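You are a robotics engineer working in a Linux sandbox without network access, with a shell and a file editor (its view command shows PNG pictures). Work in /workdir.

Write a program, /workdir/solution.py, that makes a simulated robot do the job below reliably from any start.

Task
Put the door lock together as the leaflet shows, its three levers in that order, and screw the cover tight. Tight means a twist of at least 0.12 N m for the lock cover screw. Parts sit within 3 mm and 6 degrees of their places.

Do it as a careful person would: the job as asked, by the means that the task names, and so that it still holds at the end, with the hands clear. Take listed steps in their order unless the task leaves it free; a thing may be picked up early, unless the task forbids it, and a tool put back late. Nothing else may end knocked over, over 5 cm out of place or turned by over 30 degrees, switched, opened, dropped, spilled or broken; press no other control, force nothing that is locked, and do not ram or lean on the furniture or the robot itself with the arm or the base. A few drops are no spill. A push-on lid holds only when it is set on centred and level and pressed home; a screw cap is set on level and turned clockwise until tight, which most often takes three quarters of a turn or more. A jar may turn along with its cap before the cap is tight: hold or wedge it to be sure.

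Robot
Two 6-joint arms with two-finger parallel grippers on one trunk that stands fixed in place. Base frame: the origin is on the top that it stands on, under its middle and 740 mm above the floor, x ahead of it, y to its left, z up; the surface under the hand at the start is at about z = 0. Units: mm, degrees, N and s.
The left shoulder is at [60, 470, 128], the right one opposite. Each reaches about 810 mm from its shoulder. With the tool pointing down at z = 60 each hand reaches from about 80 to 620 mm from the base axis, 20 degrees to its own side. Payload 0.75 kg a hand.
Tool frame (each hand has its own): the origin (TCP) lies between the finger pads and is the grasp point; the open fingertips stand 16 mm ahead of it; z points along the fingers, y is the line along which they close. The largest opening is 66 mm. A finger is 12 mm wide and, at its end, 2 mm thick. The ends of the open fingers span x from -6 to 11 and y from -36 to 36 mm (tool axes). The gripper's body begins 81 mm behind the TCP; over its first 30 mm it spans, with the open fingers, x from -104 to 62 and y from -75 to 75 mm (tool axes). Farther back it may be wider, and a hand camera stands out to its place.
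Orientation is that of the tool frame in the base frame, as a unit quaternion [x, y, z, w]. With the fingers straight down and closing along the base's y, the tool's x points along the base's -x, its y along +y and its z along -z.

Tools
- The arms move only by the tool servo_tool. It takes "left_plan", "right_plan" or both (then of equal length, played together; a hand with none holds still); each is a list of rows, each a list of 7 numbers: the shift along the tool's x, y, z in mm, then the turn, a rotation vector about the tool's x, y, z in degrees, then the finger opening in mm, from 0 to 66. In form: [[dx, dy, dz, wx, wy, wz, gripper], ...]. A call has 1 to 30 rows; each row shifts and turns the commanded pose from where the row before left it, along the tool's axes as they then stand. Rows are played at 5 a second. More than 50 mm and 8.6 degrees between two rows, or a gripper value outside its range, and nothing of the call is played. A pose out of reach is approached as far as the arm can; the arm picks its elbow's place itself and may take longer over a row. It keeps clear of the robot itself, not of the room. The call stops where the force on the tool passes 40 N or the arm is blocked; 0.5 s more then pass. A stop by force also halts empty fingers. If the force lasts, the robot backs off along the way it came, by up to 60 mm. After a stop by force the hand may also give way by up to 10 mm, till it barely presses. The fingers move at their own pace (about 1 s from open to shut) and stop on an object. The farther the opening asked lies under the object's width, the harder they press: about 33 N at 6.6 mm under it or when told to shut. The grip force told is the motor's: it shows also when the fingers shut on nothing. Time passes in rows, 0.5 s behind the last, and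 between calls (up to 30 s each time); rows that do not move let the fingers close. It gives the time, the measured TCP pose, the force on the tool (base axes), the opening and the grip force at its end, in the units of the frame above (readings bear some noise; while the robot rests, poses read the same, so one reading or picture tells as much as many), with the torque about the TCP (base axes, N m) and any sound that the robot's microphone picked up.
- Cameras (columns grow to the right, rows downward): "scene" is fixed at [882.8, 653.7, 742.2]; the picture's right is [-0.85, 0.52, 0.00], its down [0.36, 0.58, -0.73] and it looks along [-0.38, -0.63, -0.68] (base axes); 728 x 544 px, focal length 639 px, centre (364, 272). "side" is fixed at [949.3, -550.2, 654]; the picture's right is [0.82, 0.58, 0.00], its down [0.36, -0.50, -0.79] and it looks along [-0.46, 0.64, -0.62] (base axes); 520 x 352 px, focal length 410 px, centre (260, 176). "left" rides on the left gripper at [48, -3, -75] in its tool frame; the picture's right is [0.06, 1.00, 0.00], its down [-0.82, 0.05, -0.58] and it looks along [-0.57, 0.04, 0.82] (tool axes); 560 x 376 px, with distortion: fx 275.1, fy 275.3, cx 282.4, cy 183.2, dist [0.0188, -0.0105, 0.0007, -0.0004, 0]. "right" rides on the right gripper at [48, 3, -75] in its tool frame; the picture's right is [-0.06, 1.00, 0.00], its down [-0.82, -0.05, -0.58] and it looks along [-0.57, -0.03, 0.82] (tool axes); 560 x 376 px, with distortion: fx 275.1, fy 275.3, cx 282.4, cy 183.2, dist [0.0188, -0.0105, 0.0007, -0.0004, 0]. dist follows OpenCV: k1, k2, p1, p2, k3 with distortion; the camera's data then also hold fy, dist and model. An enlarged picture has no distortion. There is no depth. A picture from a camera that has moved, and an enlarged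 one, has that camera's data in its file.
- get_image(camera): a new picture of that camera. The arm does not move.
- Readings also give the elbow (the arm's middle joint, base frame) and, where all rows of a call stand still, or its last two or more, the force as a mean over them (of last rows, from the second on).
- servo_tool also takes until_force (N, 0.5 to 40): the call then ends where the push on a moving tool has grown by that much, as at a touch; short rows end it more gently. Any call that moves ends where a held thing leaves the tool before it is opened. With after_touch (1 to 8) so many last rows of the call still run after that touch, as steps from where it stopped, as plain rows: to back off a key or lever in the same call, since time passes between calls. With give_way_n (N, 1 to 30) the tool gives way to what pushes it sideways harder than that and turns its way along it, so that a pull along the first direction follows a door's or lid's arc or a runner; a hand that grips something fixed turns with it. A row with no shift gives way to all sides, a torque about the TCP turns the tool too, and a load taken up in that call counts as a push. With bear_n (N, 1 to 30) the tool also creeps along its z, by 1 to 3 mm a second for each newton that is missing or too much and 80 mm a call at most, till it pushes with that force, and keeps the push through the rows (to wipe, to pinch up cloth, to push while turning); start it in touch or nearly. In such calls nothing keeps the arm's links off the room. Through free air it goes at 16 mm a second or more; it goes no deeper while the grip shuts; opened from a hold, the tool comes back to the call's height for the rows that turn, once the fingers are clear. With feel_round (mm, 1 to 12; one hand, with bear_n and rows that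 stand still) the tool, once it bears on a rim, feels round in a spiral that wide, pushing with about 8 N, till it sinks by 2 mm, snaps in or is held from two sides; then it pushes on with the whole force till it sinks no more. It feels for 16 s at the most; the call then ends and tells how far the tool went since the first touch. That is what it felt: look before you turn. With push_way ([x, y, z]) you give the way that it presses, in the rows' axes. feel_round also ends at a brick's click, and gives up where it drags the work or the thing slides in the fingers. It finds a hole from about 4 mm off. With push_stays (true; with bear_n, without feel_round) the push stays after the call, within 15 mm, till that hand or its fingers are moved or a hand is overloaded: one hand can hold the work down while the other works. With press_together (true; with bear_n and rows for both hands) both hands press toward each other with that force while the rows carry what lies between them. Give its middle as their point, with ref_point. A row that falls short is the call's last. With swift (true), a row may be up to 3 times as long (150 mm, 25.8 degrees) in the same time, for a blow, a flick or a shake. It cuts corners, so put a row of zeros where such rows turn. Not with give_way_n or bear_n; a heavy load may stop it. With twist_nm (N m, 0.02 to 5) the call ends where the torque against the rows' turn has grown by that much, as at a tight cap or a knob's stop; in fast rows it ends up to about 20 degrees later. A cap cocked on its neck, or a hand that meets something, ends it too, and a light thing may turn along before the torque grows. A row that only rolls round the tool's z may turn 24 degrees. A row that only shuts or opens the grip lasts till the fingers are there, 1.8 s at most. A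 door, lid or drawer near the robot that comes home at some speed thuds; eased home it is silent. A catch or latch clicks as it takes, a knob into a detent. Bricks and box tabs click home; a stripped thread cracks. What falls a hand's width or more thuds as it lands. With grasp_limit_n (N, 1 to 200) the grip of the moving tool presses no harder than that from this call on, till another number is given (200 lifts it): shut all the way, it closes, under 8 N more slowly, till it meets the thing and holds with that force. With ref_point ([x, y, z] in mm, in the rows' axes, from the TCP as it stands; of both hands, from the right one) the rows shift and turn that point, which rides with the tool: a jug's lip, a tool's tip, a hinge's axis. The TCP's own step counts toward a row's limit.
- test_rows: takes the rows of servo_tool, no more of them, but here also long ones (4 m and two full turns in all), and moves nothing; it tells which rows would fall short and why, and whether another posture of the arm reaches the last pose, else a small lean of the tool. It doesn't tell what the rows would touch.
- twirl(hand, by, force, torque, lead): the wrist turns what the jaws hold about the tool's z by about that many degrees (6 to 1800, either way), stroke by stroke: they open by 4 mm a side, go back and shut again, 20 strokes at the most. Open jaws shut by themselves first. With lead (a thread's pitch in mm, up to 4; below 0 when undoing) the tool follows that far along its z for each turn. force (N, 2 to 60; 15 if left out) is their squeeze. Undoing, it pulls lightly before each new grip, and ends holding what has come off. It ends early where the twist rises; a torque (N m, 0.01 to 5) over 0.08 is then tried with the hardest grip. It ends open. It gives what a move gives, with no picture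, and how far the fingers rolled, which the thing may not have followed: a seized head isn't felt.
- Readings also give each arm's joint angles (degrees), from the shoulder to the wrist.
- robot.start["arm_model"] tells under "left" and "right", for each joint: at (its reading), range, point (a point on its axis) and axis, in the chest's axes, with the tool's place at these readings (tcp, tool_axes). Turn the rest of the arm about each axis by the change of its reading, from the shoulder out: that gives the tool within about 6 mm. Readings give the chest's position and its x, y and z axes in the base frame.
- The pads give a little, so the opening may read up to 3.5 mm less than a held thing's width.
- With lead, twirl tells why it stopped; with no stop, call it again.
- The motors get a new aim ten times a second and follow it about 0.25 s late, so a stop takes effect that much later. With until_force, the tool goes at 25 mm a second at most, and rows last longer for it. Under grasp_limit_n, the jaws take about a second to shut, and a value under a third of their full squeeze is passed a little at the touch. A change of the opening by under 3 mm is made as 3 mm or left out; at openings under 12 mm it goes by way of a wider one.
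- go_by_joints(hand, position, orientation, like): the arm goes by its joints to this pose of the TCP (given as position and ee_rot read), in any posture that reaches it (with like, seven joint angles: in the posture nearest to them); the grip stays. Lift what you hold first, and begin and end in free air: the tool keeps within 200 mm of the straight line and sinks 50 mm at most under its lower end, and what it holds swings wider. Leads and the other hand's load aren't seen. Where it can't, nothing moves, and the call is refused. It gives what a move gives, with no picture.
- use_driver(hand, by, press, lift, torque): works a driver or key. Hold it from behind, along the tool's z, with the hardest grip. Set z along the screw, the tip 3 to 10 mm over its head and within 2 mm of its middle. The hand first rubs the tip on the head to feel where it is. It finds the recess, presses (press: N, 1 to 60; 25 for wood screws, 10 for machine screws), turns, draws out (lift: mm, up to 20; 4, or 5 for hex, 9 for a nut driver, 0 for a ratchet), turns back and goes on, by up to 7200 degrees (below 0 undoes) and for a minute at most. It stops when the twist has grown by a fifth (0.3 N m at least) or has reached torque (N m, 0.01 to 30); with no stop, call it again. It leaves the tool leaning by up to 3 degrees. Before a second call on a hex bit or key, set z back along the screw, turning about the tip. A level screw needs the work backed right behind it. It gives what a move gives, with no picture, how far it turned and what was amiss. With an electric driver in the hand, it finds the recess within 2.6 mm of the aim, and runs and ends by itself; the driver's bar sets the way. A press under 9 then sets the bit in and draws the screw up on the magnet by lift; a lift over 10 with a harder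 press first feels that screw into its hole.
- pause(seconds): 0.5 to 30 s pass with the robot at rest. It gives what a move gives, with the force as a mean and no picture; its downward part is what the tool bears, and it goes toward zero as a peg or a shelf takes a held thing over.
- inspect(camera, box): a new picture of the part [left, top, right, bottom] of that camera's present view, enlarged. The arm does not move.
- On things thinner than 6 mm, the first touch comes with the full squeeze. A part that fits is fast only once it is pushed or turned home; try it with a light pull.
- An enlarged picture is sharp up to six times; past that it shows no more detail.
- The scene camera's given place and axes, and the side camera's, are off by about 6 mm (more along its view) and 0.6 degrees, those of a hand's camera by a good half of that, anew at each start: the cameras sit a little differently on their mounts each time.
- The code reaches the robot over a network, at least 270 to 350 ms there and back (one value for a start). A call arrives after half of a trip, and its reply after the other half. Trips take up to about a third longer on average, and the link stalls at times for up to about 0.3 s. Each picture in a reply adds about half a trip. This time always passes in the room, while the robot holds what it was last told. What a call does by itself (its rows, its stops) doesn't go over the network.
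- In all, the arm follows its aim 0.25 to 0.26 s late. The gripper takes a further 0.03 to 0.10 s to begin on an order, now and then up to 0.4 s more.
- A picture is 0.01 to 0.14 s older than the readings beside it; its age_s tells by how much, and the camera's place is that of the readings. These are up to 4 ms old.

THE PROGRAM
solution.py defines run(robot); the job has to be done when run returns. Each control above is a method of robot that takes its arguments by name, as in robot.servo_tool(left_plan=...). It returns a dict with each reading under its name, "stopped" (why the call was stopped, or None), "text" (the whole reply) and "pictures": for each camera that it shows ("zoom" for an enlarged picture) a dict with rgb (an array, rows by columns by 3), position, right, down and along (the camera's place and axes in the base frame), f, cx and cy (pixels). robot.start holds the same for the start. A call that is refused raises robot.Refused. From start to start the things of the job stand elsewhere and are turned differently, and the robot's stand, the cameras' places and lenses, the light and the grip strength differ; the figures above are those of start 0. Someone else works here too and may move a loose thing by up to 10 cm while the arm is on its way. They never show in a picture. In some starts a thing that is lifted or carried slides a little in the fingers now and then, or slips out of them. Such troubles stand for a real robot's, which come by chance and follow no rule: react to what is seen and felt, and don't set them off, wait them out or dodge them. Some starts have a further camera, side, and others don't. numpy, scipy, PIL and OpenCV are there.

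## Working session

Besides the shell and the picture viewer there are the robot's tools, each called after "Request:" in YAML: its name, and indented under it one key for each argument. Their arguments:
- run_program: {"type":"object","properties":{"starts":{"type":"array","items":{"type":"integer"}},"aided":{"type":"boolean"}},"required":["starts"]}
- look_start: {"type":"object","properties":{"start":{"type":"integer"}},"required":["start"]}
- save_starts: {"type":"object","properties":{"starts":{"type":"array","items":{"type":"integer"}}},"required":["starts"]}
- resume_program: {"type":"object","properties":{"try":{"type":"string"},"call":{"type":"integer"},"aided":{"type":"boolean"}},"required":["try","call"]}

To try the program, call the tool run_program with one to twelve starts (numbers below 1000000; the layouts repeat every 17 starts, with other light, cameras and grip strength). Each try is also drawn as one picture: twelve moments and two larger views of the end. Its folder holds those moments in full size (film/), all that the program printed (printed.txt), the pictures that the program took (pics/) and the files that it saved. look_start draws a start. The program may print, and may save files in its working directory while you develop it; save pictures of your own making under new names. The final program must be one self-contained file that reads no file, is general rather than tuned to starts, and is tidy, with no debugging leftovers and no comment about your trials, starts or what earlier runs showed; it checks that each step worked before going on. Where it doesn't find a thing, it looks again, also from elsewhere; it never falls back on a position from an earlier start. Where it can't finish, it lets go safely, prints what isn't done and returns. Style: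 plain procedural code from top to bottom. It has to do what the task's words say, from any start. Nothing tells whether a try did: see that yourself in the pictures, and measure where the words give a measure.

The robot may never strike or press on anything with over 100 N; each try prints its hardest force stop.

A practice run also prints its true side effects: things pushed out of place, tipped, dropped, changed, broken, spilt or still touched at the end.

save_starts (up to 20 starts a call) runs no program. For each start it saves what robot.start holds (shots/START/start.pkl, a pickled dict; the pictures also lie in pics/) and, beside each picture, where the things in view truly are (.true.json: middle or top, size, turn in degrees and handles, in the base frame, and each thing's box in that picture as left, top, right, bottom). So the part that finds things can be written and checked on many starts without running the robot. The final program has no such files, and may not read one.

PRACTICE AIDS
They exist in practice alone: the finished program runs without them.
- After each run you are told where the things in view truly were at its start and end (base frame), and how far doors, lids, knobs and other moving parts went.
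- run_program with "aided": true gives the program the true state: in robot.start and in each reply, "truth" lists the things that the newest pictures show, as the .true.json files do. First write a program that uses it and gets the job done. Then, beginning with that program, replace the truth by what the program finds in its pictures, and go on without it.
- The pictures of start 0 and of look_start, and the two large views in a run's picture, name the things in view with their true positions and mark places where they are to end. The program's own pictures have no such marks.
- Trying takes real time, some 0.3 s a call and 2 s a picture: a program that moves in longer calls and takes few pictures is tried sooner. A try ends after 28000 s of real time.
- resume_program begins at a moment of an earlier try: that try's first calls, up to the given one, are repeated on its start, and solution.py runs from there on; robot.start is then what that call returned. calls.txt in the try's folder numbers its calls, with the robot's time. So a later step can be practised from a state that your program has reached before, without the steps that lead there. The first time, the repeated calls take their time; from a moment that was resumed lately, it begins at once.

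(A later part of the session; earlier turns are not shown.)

```bash
cd /workdir; ls -R runs/002_start6; cat runs/002_start6/printed.txt | cut -c1-600 | head -40; cat runs/002_start6/calls.txt
```

```text
runs/002_start6:
calls.txt
film
film.png
pics
printed.txt
solution.py

runs/002_start6/film:
00_0s.png
01_0s.png
02_0s.png
03_5s.png
04_5s.png
05_5s.png
06_5s.png
07_5s.png
08_5s.png
09_10s.png
10_10s.png
11_10s.png

runs/002_start6/pics:
000_left.json
000_left.png
000_right.json
000_right.png
000_scene.json
000_scene.png
000_side.json
000_side.png
002_zoom.json
002_zoom.png
003_zoom.json
003_zoom.png
004_zoom.json
004_zoom.png
005_zoom.json
005_zoom.png
006_zoom.json
006_zoom.png
008_zoom.json
008_zoom.png
009_zoom.json
009_zoom.png
010_zoom.json
010_zoom.png
011_zoom.json
011_zoom.png
012_zoom.json
012_zoom.png
013_zoom.json
013_zoom.png
014_zoom.json
014_zoom.png
015_zoom.json
015_zoom.png
['Refused', 'start']
time_s: 2.6
left_position: [322.5, 505.3, 245.1]
left_ee_rot: [0.001, 1.0, 0.0, -0.01]
left_contact_force: [-0.7, 0.3, 0.0]
left_wrist_torque: [0.02, -0.03, 0.09]
left_gripper_width: 65.9
left_grasp_force: 0.1
left_joint angles: [-7.5, -17.0, 0.0, 104.7, -0.2, 93.5, -7.7]
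left_elbow: [29.0, 466.0, 431.8]
right_position: [326.7, -715.7, 213.3]
right_ee_rot: [0.002, 1.0, 0.009, -0.012]
right_contact_force: [-0.4, 1.0, -0.7]
right_wrist_torque: [-0.03, -0.07, 0.02]
right_gripper_width: 65.9
right_grasp_force: 0.0
right_joint angles: [-42.6, 1.8, 0.0, 90.7, -0.2, 89.2, -42.4]
right_elbow: [110.8, -517.0, 425.9]
left joints allow a turn about the tool's z of: [160.0, -180.0]
chest position: [-0.0, -0.0, 128.0]
chest axes: [[1.0, 0.0, 0.0], [0.0, 1.0, 0.0], [0.0, 0.0, 1.0]]
[]
[410, 80, 728, 360] (544, 728, 3) {'position': array([1102.6,  509.1,  699.3]), 'right': array([-0.6489,  0.7608,  0.    ]), 'down': array([ 0.4439,  0.3786, -0.8122]), 'along': array([-0.6179, -0.527 , -0.5834]), 'f': 1376.8, 'cx': 20.8, 'cy': 373.0, 'age_s': 0.049}
[440, 100, 560, 190] (544, 728, 3) {'position': array([1102.6,  509.1,  699.3]), 'right': array([-0.6489,  0.7608,  0.    ]), 'down': array([ 0.4439,  0.3786, -0.8122]), 'along': array([-0.6179, -0.527 , -0.5834]), 'f': 4283.3, 'cx': -458.0, 'cy': 1039.6, 'age_s': 0.026}
[520, 120, 640, 210] (544, 728, 3) {'position': array([1102.6,  509.1,  699.3]), 'right': array([-0.6489,  0.7608,  0.    ]), 'down': array([ 0.4439,  0.3786, -0.8122]), 'along': array([-0.6179, -0.527 , -0.5834]), 'f': 4283.3, 'cx': -941.6, 'cy': 918.8, 'age_s': 0.032}
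[600, 140, 720, 230] (544, 728, 3) {'position': array([1102.6,  509.1,  699.3]), 'right': array([-0.6489,  0.7608,  0.    ]), 'down': array([ 0.4439,  0.3786, -0.8122]), 'along': array([-0.6179, -0.527 , -0.5834]), 'f': 4283.3, 'cx': -1425.2, 'cy': 797.9, 'age_s': 0.039}
[430, 150, 550, 240] (544, 728, 3) {'position': array([1102.6,  509.1,  699.3]), 'right': array([-0.6489,  0.7608,  0.    ]), 'down': array([ 0.4439,  0.3786, -0.8122]), 'along': array([-0.6179, -0.527 , -0.5834]), 'f': 4283.3, 'cx': -397.6, 'cy': 737.4, 'age_s': 0.042}
[500, 175, 620, 265] (544, 728, 3) {'position': array([1102.6,  509.1,  699.3]), 'right': array([-0.6489,  0.7608,  0.    ]), 'down': array([ 0.4439,  0.3786, -0.8122]), 'along': array([-0.6179, -0.527 , -0.5834]), 'f': 4283.3, 'cx': -820.7, 'cy': 586.3, 'age_s': 0.049}
[590, 200, 710, 290] (544, 728, 3) {'position': array([1102.6,  509.1,  699.3]), 'right': array([-0.6489,  0.7608,  0.    ]), 'down': array([ 0.4439,  0.3786, -0.8122]), 'along': array([-0.6179, -0.527 , -0.5834]), 'f': 4283.3, 'cx': -1364.7, 'cy': 435.2, 'age_s': 0.036}
[420, 200, 540, 290] (544, 728, 3) {'position': array([1102.6,  509.1,  699.3]), 'right': array([-0.6489,  0.7608,  0.    ]), 'down': array([ 0.4439,  0.3786, -0.8122]), 'along': array([-0.6179, -0.527 , -0.5834]), 'f': 4283.3, 'cx': -337.2, 'cy': 435.2, 'age_s': 0.049}
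[490, 230, 610, 320] (544, 728, 3) {'position': array([1102.6,  509.1,  699.3]), 'right': array([-0.6489,  0.7608,  0.    ]), 'down': array([ 0.4439,  0.3786, -0.8122]), 'along': array([-0.6179, -0.527 , -0.5834]), 'f': 4283.3, 'cx': -760.3, 'cy': 253.9, 'age_s': 0.049}
[560, 260, 680, 350] (544, 728, 3) {'position': array([1102.6,  509.1,  699.3]), 'right': array([-0.6489,  0.7608,  0.    ]), 'down': array([ 0.4439,  0.3786, -0.8122]), 'along': array([-0.6179, -0.527 , -0.5834]), 'f': 4283.3, 'cx': -1183.4, 'cy': 72.5, 'age_s': 0.029}
[295, 280, 455, 405] (544, 728, 3) {'position': array([1102.6,  509.1,  699.3]), 'right': array([-0.6489,  0.7608,  0.    ]), 'down': array([ 0.4439,  0.3786, -0.8122]), 'along': array([-0.6179, -0.527 , -0.5834]), 'f': 3084.0, 'cx': 316.1, 'cy': -34.8, 'age_s': 0.049}
[165, 205, 385, 345] (544, 728, 3) {'position': array([1102.6,  509.1,  699.3]), 'right': array([-0.6489,  0.7608,  0.    ]), 'down': array([ 0.4439,  0.3786, -0.8122]), 'along': array([-0.6179, -0.527 , -0.5834]), 'f': 2344.9, 'cx': 658.5, 'cy': 262.1, 'age_s': 0.039}
[420, 330, 680, 544] (544, 728, 3) {'position': array([1102.6,  509.1,  699.3]), 'right': array([-0.6489,  0.7608,  0.    ]), 'down': array([ 0.4439,  0.3786, -0.8122]), 'along': array([-0.6179, -0.527 , -0.5834]), 'f': 1801.4, 'cx': -108.8, 'cy': -147.4, 'age_s': 0.035}
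2.54 times; it has an f, cx and cy of its own
dict_keys(['stopped', 'text', '2.54 times; it has an f, cx and cy of its own', 'truth', 'pictures'])
[{'name': 'rim lock case', 'centre': [508.0, 24.0, 25.0], 'size': [190.0, 140.0, 50.0], 'yaw': -168.0, 'tilt': 0, 'foot_top_z': [0.0, 50.0]}, {'name': 'latch bolt', 'centre': [329.0, -244.0, 16.0], 'size': [108.0, 26.0, 13.0], 'yaw': -160.0, 'tilt': 0, 'foot_top_z': [9.0, 22.0]}, {'name': 'latch spring', 'centre': [539.0, -228.0, 14.0], 'size': [28.0, 10.0, 10.0], 'yaw': 97.0, 'tilt': 0, 'foot_top_z': [9.0, 19.0]}, {'name': 'spindle follower', 'centre': [528.0, -152.0, 17.0], 'size': [32.0, 16.0, 15.0], 'yaw': -92.0, 'tilt': 0, 'foot_top_z': [9.0, 24.0]}, {'name': 'dead bolt', 'centre': [401.0
1 2.6 s servo_tool
2 2.9 s inspect
3 3.5 s inspect
4 4.0 s inspect
5 4.5 s inspect
6 5.1 s inspect
7 5.6 s inspect
8 6.2 s inspect
9 6.6 s inspect
10 7.1 s inspect
11 7.6 s inspect
12 8.3 s inspect
13 8.8 s inspect
14 9.4 s inspect
```

View /workdir/runs/002_start6/pics/002_zoom.png

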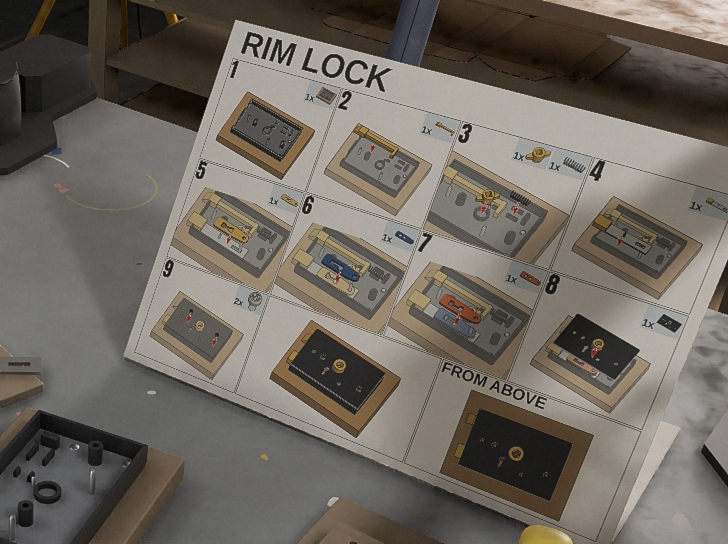

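```bash
cd /workdir; cat > mont.py <<'EOF'
import sys, numpy as np, cv2
from PIL import Image
def mont(files,out,cols=2,w=None):
    ims=[np.array(Image.open(f).convert('RGB')) if isinstance(f,str) else f for f in files]
    W=w or max(i.shape[1] for i in ims)
    ims=[cv2.resize(i,(W,int(i.shape[0]*W/i.shape[1])),interpolation=cv2.INTER_AREA if W<i.shape[1] else cv2.INTER_CUBIC) for i in ims]
    H=max(i.shape[0] for i in ims)
    rows=(len(ims)+cols-1)//cols
    M=np.zeros((rows*H,cols*W,3),np.uint8)
    for k,i in enumerate(ims):
        M[(k//cols)*H:(k//cols)*H+i.shape[0],(k%cols)*W:(k%cols+1)*W]=i
    Image.fromarray(M).save(out)
if __name__=='__main__':
    mont(sys.argv[4:],sys.argv[1],int(sys.argv[2]),int(sys.argv[3]) or None)
EOF
cd runs/002_start6/pics; python3 ../../../mont.py /workdir/m1.png 2 0 003_zoom.png 004_zoom.png 005_zoom.png 006_zoom.png 008_zoom.png 009_zoom.png
```

```text
(no output)
```

View /workdir/m1.png

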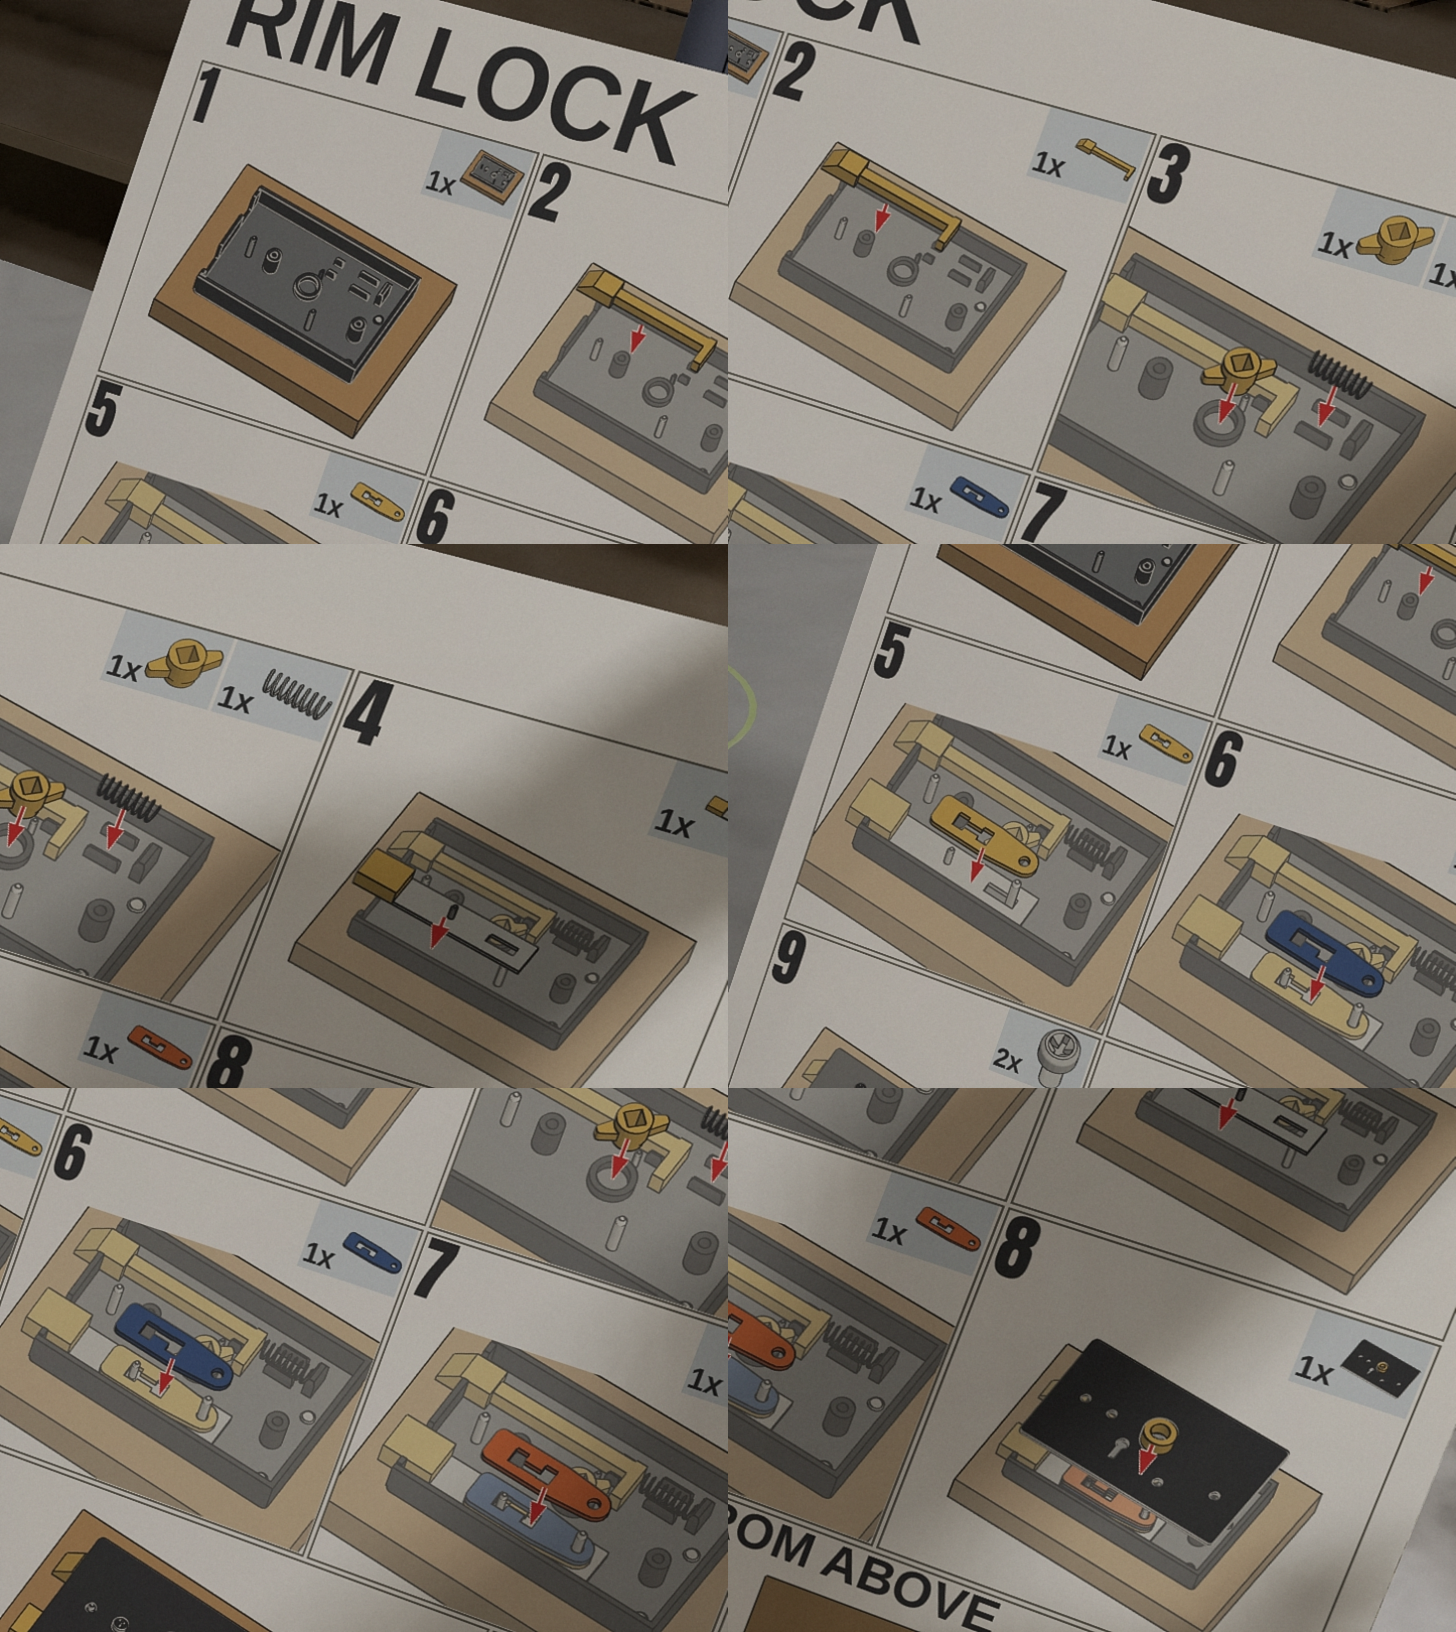

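```bash
cd /workdir/runs/002_start6/pics; python3 ../../../mont.py /workdir/m1.png 2 0 010_zoom.png 011_zoom.png 012_zoom.png 013_zoom.png 014_zoom.png 015_zoom.png
```

```text
(no output)
```

View /workdir/m1.png

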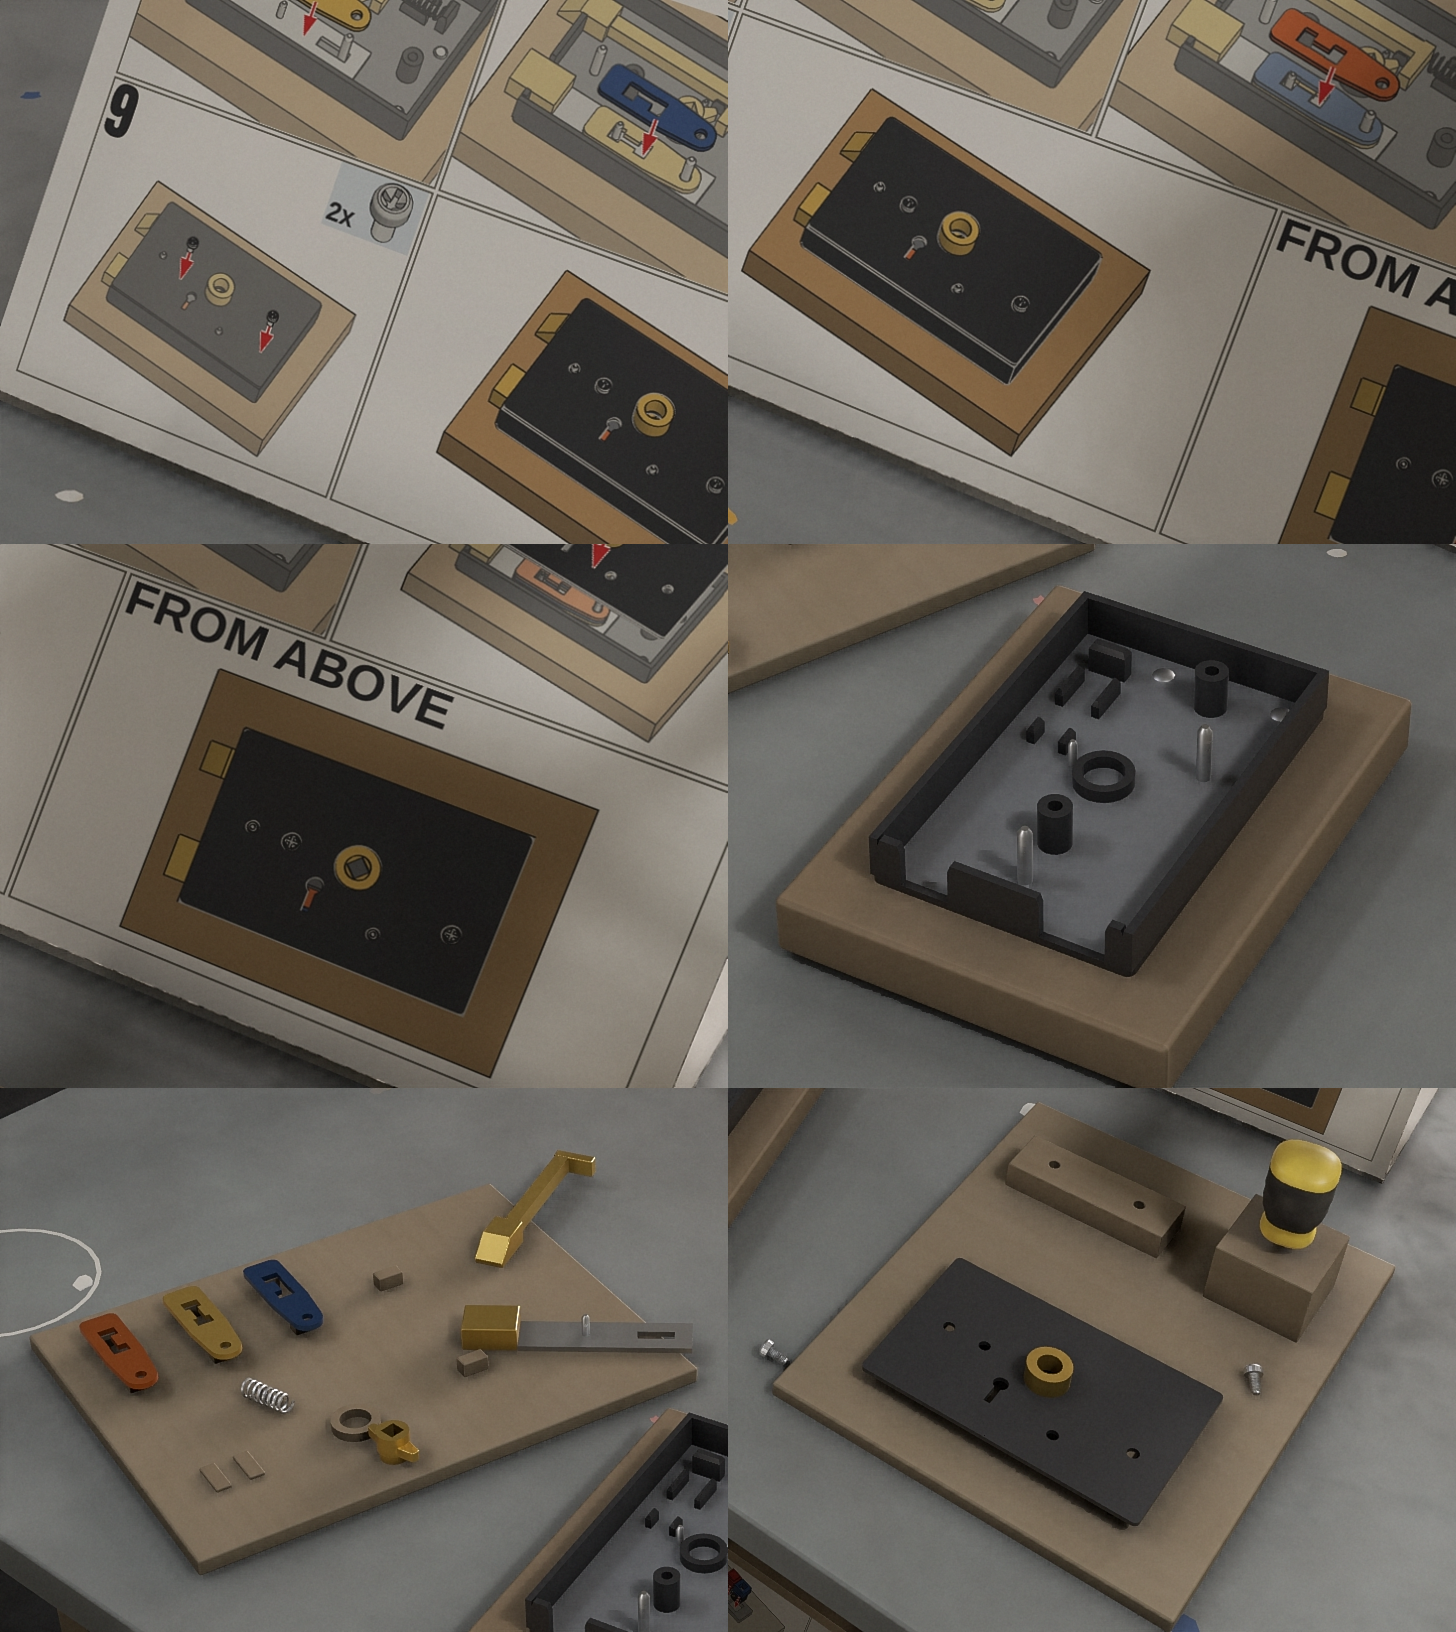

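```bash
cd /workdir; python3 -c "import matplotlib; print(matplotlib.__version__)"; pip list 2>/dev/null | head -40; which gcc g++ cc; cat > plotlay.py <<'EOF'
import json,numpy as np,cv2
from PIL import Image
ims=[]
for s in range(17):
    T={}
    for c in ('scene','side','left','right'):
        for t in json.load(open(f'shots/{s}/pics/000_{c}.true.json'))['things']:
            T[(t['name'],tuple(t['centre']))]=t
    im=np.full((290,480,3),255,np.uint8); k=0.42
    P=lambda x,y:(int(240+y*k),int((x-30)*k))
    for sy in(470,-470): cv2.circle(im,P(60,sy),int(570*k),(0,160,0),1)
    for t in T.values():
        a=np.radians(t['yaw']);R=np.array([[np.cos(a),-np.sin(a)],[np.sin(a),np.cos(a)]])
        c=np.array([[1,1],[1,-1],[-1,-1],[-1,1]])*np.array(t['size'][:2])/2
        if 'driver' in t['name']: c=c*[0.3,1]
        c=c@R.T+t['centre'][:2]
        cv2.polylines(im,[np.array([P(*p) for p in c])],True,(255,0,0) if 'case' in t['name'] else (0,0,0),1)
        if 'case' in t['name']: cv2.line(im,P(*t['centre'][:2]),P(*(R@[95,0]+t['centre'][:2])),(255,0,0),1)
    cv2.putText(im,str(s),(5,20),0,0.7,(0,0,255),2); cv2.rectangle(im,(0,0),(479,289),(128,128,128))
    ims.append(im)
from mont import mont
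mont(ims,'m1.png',3)
EOF
python3 plotlay.py
cat > leaf.py <<'EOF'
import json,numpy as np,cv2,pickle
from mont import mont
ims=[]
for s in range(17):
    p=pickle.load(open(f'shots/{s}/start.pkl','rb'))
    t=[t for t in json.load(open(f'shots/{s}/pics/000_scene.true.json'))['things'] if 'leaflet' in t['name']][0]
    b=t['box']; im=p['pictures']['scene']['rgb'][max(b[1],0):b[3],max(b[0],0):b[2]]
    ims.append(cv2.resize(im,(360,320)))
mont(ims,'m2.png',5)
EOF
python3 leaf.py
```

```text
Traceback (most recent call last):
  File "<string>", line 1, in <module>
    import matplotlib; print(matplotlib.__version__)
    ^^^^^^^^^^^^^^^^^
ModuleNotFoundError: No module named 'matplotlib'
which: no gcc in (/usr/local/sbin:/usr/local/bin:/usr/sbin:/usr/bin:/sbin:/bin)
which: no g++ in (/usr/local/sbin:/usr/local/bin:/usr/sbin:/usr/bin:/sbin:/bin)
which: no cc in (/usr/local/sbin:/usr/local/bin:/usr/sbin:/usr/bin:/sbin:/bin)
```

View /workdir/m1.png

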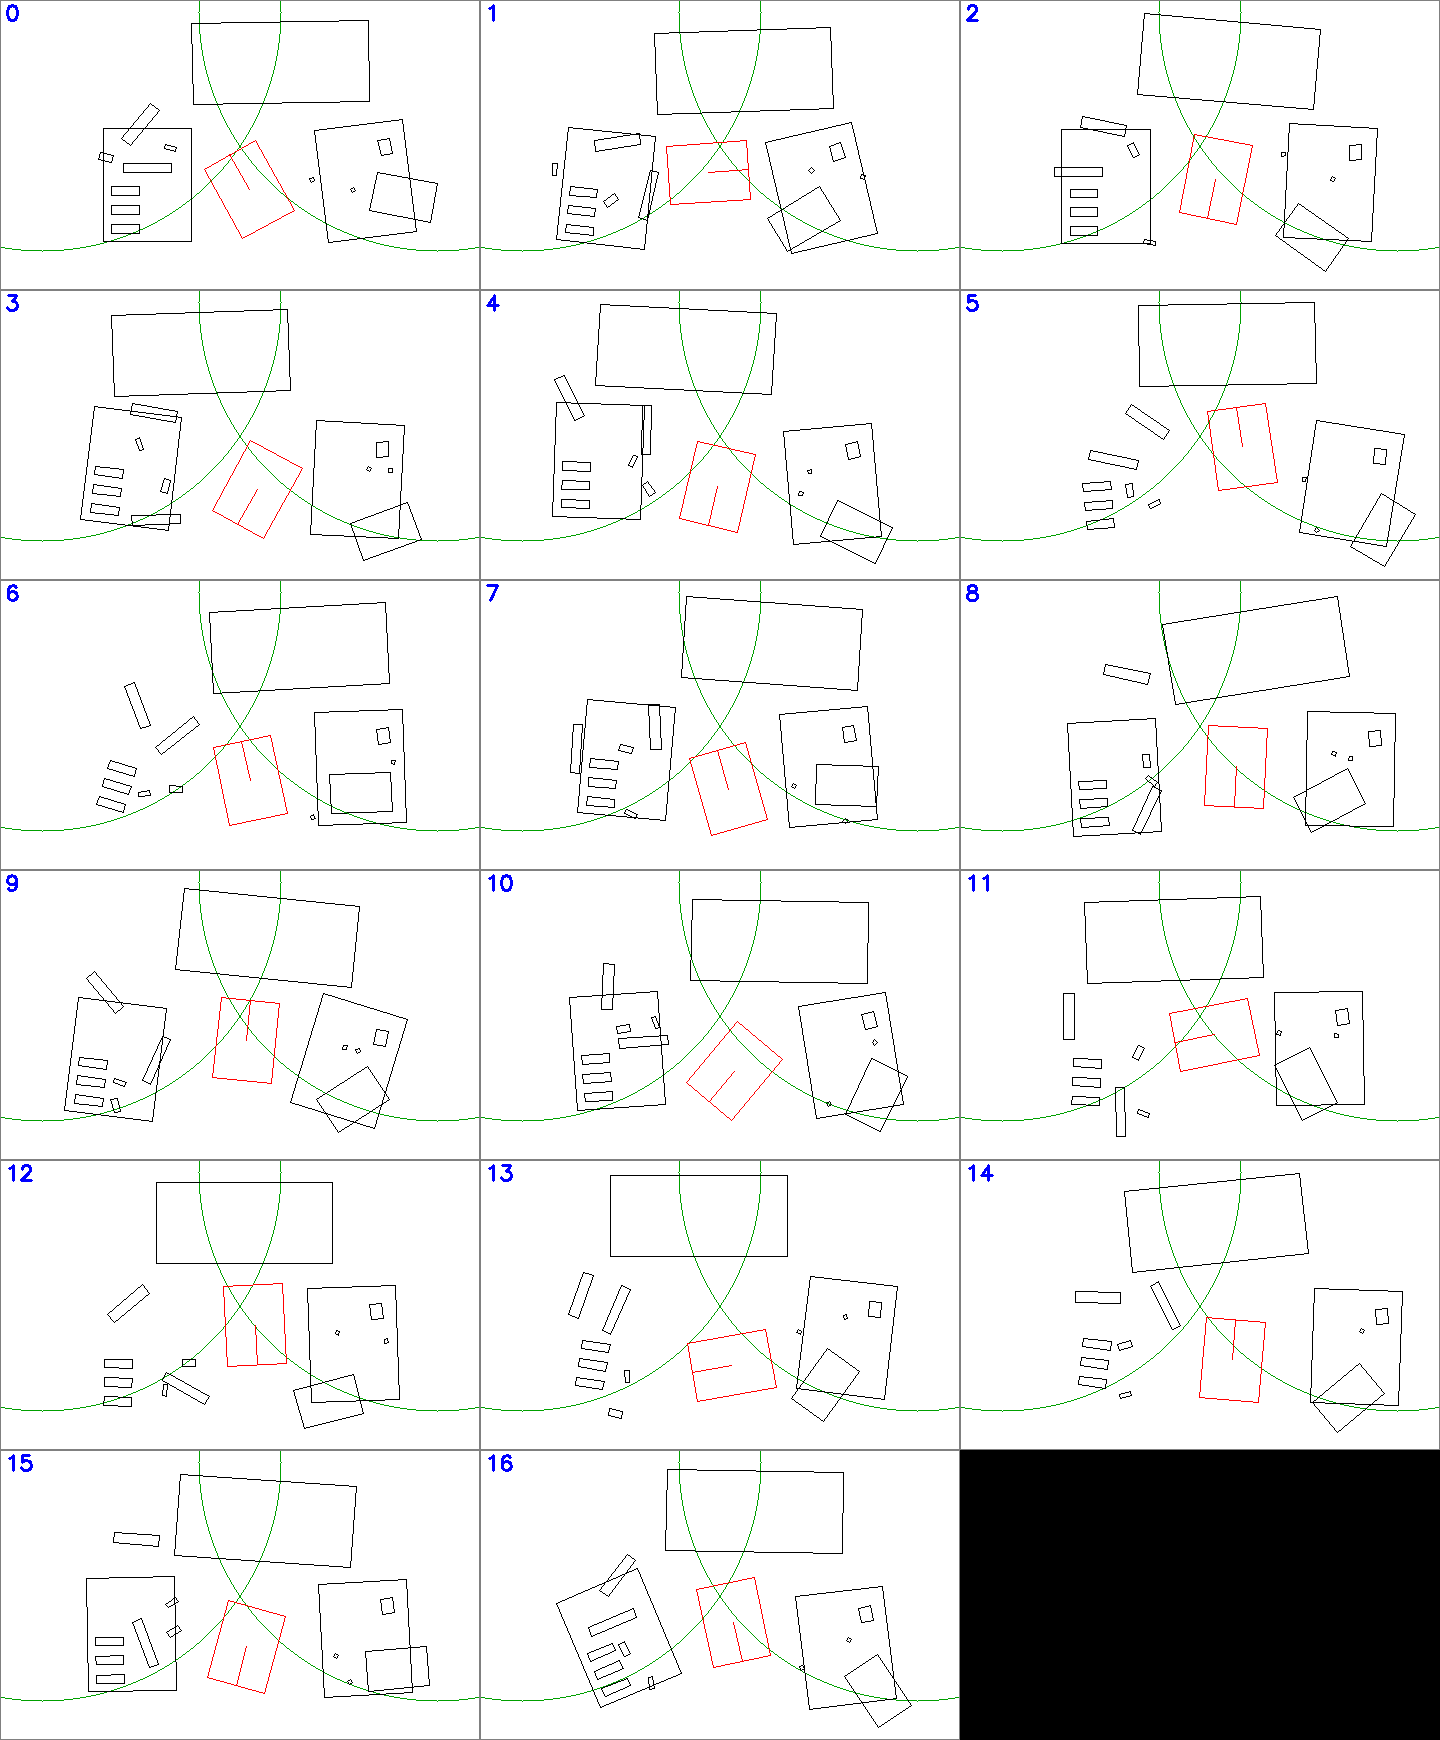

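View /workdir/m2.png

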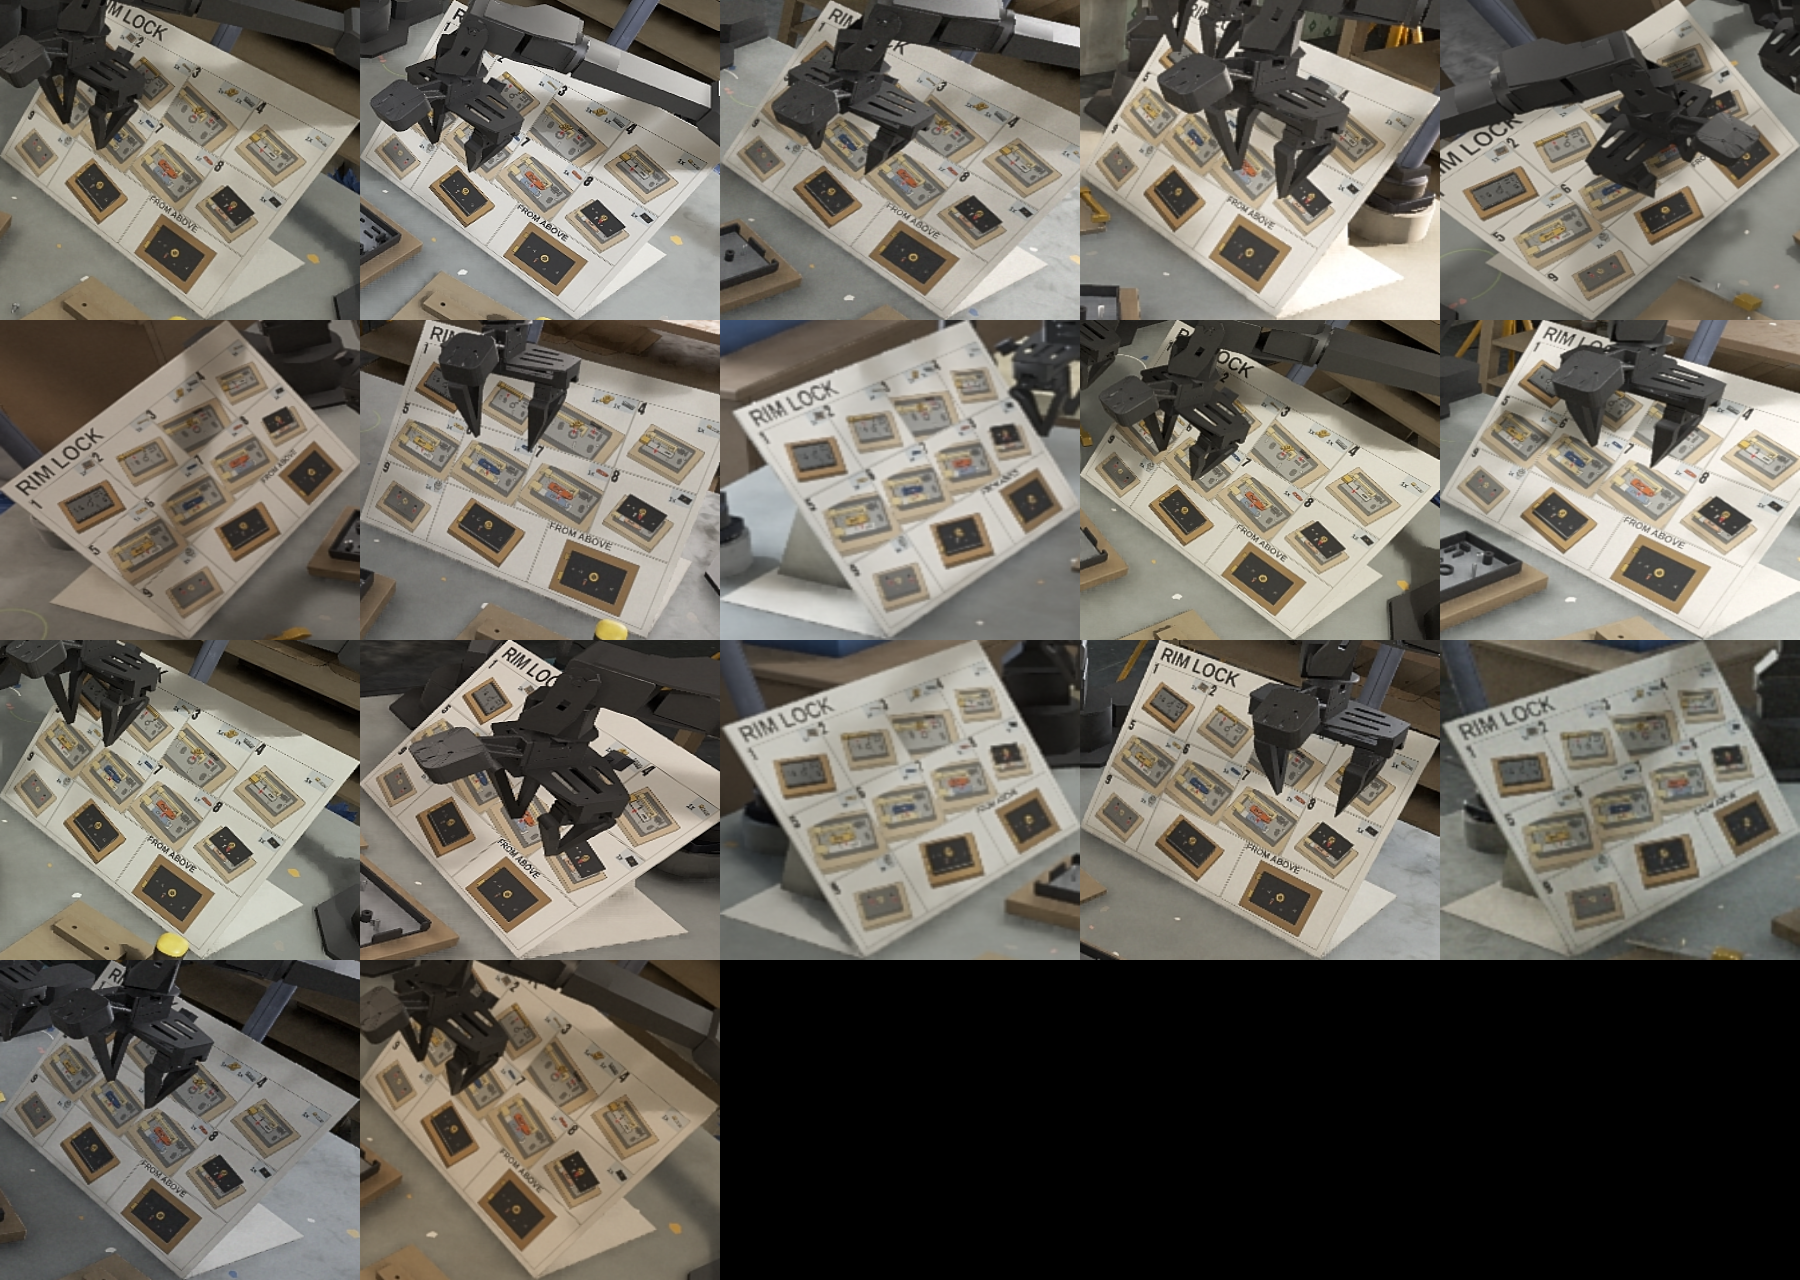

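```bash
cd /workdir
cat > solution.py <<'EOF'
import numpy as np, os, sys, time, pickle
from scipy.spatial.transform import Rotation as Rot
def pose(r,h):
    T=np.eye(4); T[:3,:3]=Rot.from_quat(r[h+'_ee_rot']).as_matrix(); T[:3,3]=r[h+'_position']; return T
def run(robot):
    print(os.getcwd(), os.listdir('.'), os.path.exists('/workdir/mont.py'), os.cpu_count(), sys.version)
    r=robot.start
    def go(rows,**k):
        t=time.time()
        r=robot.servo_tool(right_plan=rows,**k)
        print(np.round(np.sum(rows,0)[:6],2),len(rows),'->',r['time_s'],r['right_position'],np.round((Rot.from_quat(r['right_ee_rot'])*Rot.from_quat([0,1,0,0]).inv()).as_rotvec(degrees=True),2),r['right_joint angles'],r['right_contact_force'],r['right_gripper_width'],r['stopped'],'%.2f'%(time.time()-t))
        return r
    print(r['right_position'])
    go([[0,0,0,0,0,0,66]])
    go([[-30,-15,30,0,0,0,66]]*5)
    go([[0,0,0,0,0,0,66]])
    go([[0,0,0,0,0,0,66]]*5)
    for ax in range(3):
        for d in [1,1,1,1,1,1,-1,-1,-1,-1,-1,-1]:
            row=[0]*6+[66]; row[ax]=d; go([row])
    for ax in range(3,6):
        for d in [1,1,1,-1,-1,-1]:
            row=[0]*6+[66]; row[ax]=d; go([row])
    for w in (66,30,12,0):
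        r=go([[0,0,0,0,0,0,w]]*2)
        t=time.time();p=robot.get_image(camera='right');print(time.time()-t, p.keys())
        t=time.time();p=robot.inspect(camera='right',box=[180,80,380,215]);print(time.time()-t,{k:(v if k!='rgb' else v.shape) for k,v in p['pictures']['zoom'].items()})
    print(r['text'])
    print(robot.test_rows(right_plan=[[-200,200,0,0,0,0,66]])['text'])
    print(robot.test_rows(right_plan=[[-200,200,0,0,0,0,66]]))
    print(robot.pause(seconds=0.5)['text'])
EOF
```

```text
(no output)
```

Request:
run_program:
  starts: [0]

```text
start 0: the program ran to its end; ended at 74 s after 73 calls; force stops 0; side effects: none; picture: runs/003_start0/film.png
truly, at the start (base frame, mm): rim lock case middle [482.0, 22.0, 25.0], turned -151.0 degrees; latch bolt middle [326.0, -237.0, 14.0], turned 140.0 degrees; latch spring middle [382.0, -165.0, 14.0], turned 77.0 degrees; spindle follower middle [405.0, -319.0, 17.0], turned -101.0 degrees; dead bolt middle [430.0, -220.0, 25.0], turned 90.0 degrees; brass lock lever middle [530.0, -272.0, 19.0], turned 90.0 degrees; blued lock lever middle [485.0, -272.0, 19.0], turned 90.0 degrees; copper lock lever middle [575.0, -272.0, 19.0], turned 90.0 degrees; lock cover middle [500.0, 390.0, 19.0], turned -101.0 degrees; lock cover screw middle [483.0, 269.0, 13.0], turned 119.0 degrees; lock cover screw middle [458.0, 172.0, 4.0], turned 117.0 degrees; lock leaflet middle [179.0, 97.0, 133.0], turned 91.0 degrees; short screwdriver middle [380.0, 346.0, 57.0], turned -78.0 degrees; lock cover board middle [461.0, 299.0, 23.0], turned 97.0 degrees; lock parts board middle [470.0, -220.0, 9.0], turned 90.0 degrees
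truly, at the end (base frame, mm): rim lock case middle [482.0, 22.0, 25.0], turned -151.0 degrees; latch bolt middle [326.0, -237.0, 14.0], turned 140.0 degrees; latch spring middle [382.0, -165.0, 14.0], turned 77.0 degrees; spindle follower middle [405.0, -319.0, 17.0], turned -101.0 degrees; dead bolt middle [430.0, -220.0, 25.0], turned 90.0 degrees; brass lock lever middle [530.0, -272.0, 19.0], turned 90.0 degrees; blued lock lever middle [485.0, -272.0, 19.0], turned 90.0 degrees; copper lock lever middle [575.0, -272.0, 19.0], turned 90.0 degrees; lock cover middle [500.0, 390.0, 19.0], turned -101.0 degrees; lock cover screw middle [483.0, 269.0, 13.0], turned 119.0 degrees; lock cover screw middle [458.0, 172.0, 4.0], turned 117.0 degrees; lock parts board middle [470.0, -220.0, 9.0], turned 90.0 degrees; lock leaflet middle [179.0, 97.0, 133.0], turned 91.0 degrees; short screwdriver middle [380.0, 346.0, 57.0], turned -78.0 degrees; lock cover board middle [461.0, 299.0, 23.0], turned 97.0 degrees
0 None 0.86
0.6254732608795166 dict_keys(['stopped', 'text', 'taken', 'pictures'])
0.5637142658233643 {'position': array([ 416. , -234.3,  201.1]), 'right': array([ 0.0563,  0.9983, -0.0141]), 'down': array([ 0.8322, -0.0391,  0.5532]), 'along': array([ 0.5516, -0.0429, -0.8329]), 'f': 767.0, 'cx': 286.4, 'cy': 286.8, 'age_s': 0.09, 'rgb': (375, 560, 3)}
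time_s: 70.6
left_position: [335.7, 106.4, 218.8]
left_ee_rot: [0.004, 1.0, 0.008, -0.007]
left_contact_force: [0.1, 0.3, 1.0]
left_mean force: [-0.27, -0.12, 0.12]
left_wrist_torque: [-0.02, 0.0, -0.01]
left_gripper_width: 66.0
left_grasp_force: 0.2
left_joint angles: [52.8, 20.8, 0.0, 63.2, 0.1, 97.2, 52.4]
left_elbow: [158.1, 340.8, 387.2]
right_position: [462.8, -237.6, 124.7]
right_ee_rot: [-0.002, 1.0, -0.006, -0.013]
right_contact_force: [1.8, 1.6, -0.3]
right_mean force: [2.51, 1.54, -0.07]
right_wrist_torque: [0.06, 0.01, -0.06]
right_gripper_width: 0.0
right_grasp_force: 26.0
right_joint angles: [29.9, 23.9, 0.0, 76.5, 0.2, 81.3, 29.6]
right_elbow: [212.2, -382.1, 378.1]
right joints allow a turn about the tool's z of: [140.0, -200.0]
chest position: [-0.1, 0.1, 127.9]
chest axes: [[1.0, 0.0, 0.0], [0.0, 1.0, 0.0], [0.0, 0.0, 1.0]]
right hand would fall short: row 1 (row 1: the arm is stretched; short by 177.0 mm and 0.0 degrees; no clear posture reaches the last pose from here)
{'stopped': None, 'text': 'right hand would fall short: row 1 (row 1: the arm is stretched; short by 177.0 mm and 0.0 degrees; no clear posture reaches the last pose from here)', 'right hand would fall short': 'row 1 (row 1: the arm is stretched; short by 177.0 mm and 0.0 degrees; no clear posture reaches the last pose from here)', 'pictures': {}}
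time_s: 73.5
left_position: [335.7, 106.4, 218.8]
left_ee_rot: [0.004, 1.0, 0.008, -0.007]
left_contact_force: [-0.4, 0.0, -0.3]
left_mean force: [0.19, -0.17, 0.19]
left_wrist_torque: [-0.04, -0.03, 0.06]
left_gripper_width: 66.0
left_grasp_force: 0.1
left_joint angles: [52.8, 20.8, 0.0, 63.2, 0.1, 97.2, 52.4]
left_elbow: [158.1, 340.8, 387.2]
right_position: [462.6, -237.6, 124.9]
right_ee_rot: [-0.002, 1.0, -0.006, -0.013]
right_contact_force: [1.9, 1.2, -0.5]
right_mean force: [2.2, 1.4, -0.2]
right_wrist_torque: [0.06, -0.01, -0.05]
right_gripper_width: 0.0
right_grasp_force: 25.8
right_joint angles: [29.9, 23.8, 0.0, 76.5, 0.2, 81.3, 29.6]
right_elbow: [212.2, -382.1, 378.1]
chest position: [-0.1, 0.1, 127.9]
chest axes: [[1.0, 0.0, 0.0], [0.0, 1.0, 0.0], [0.0, 0.0, 1.0]]
```

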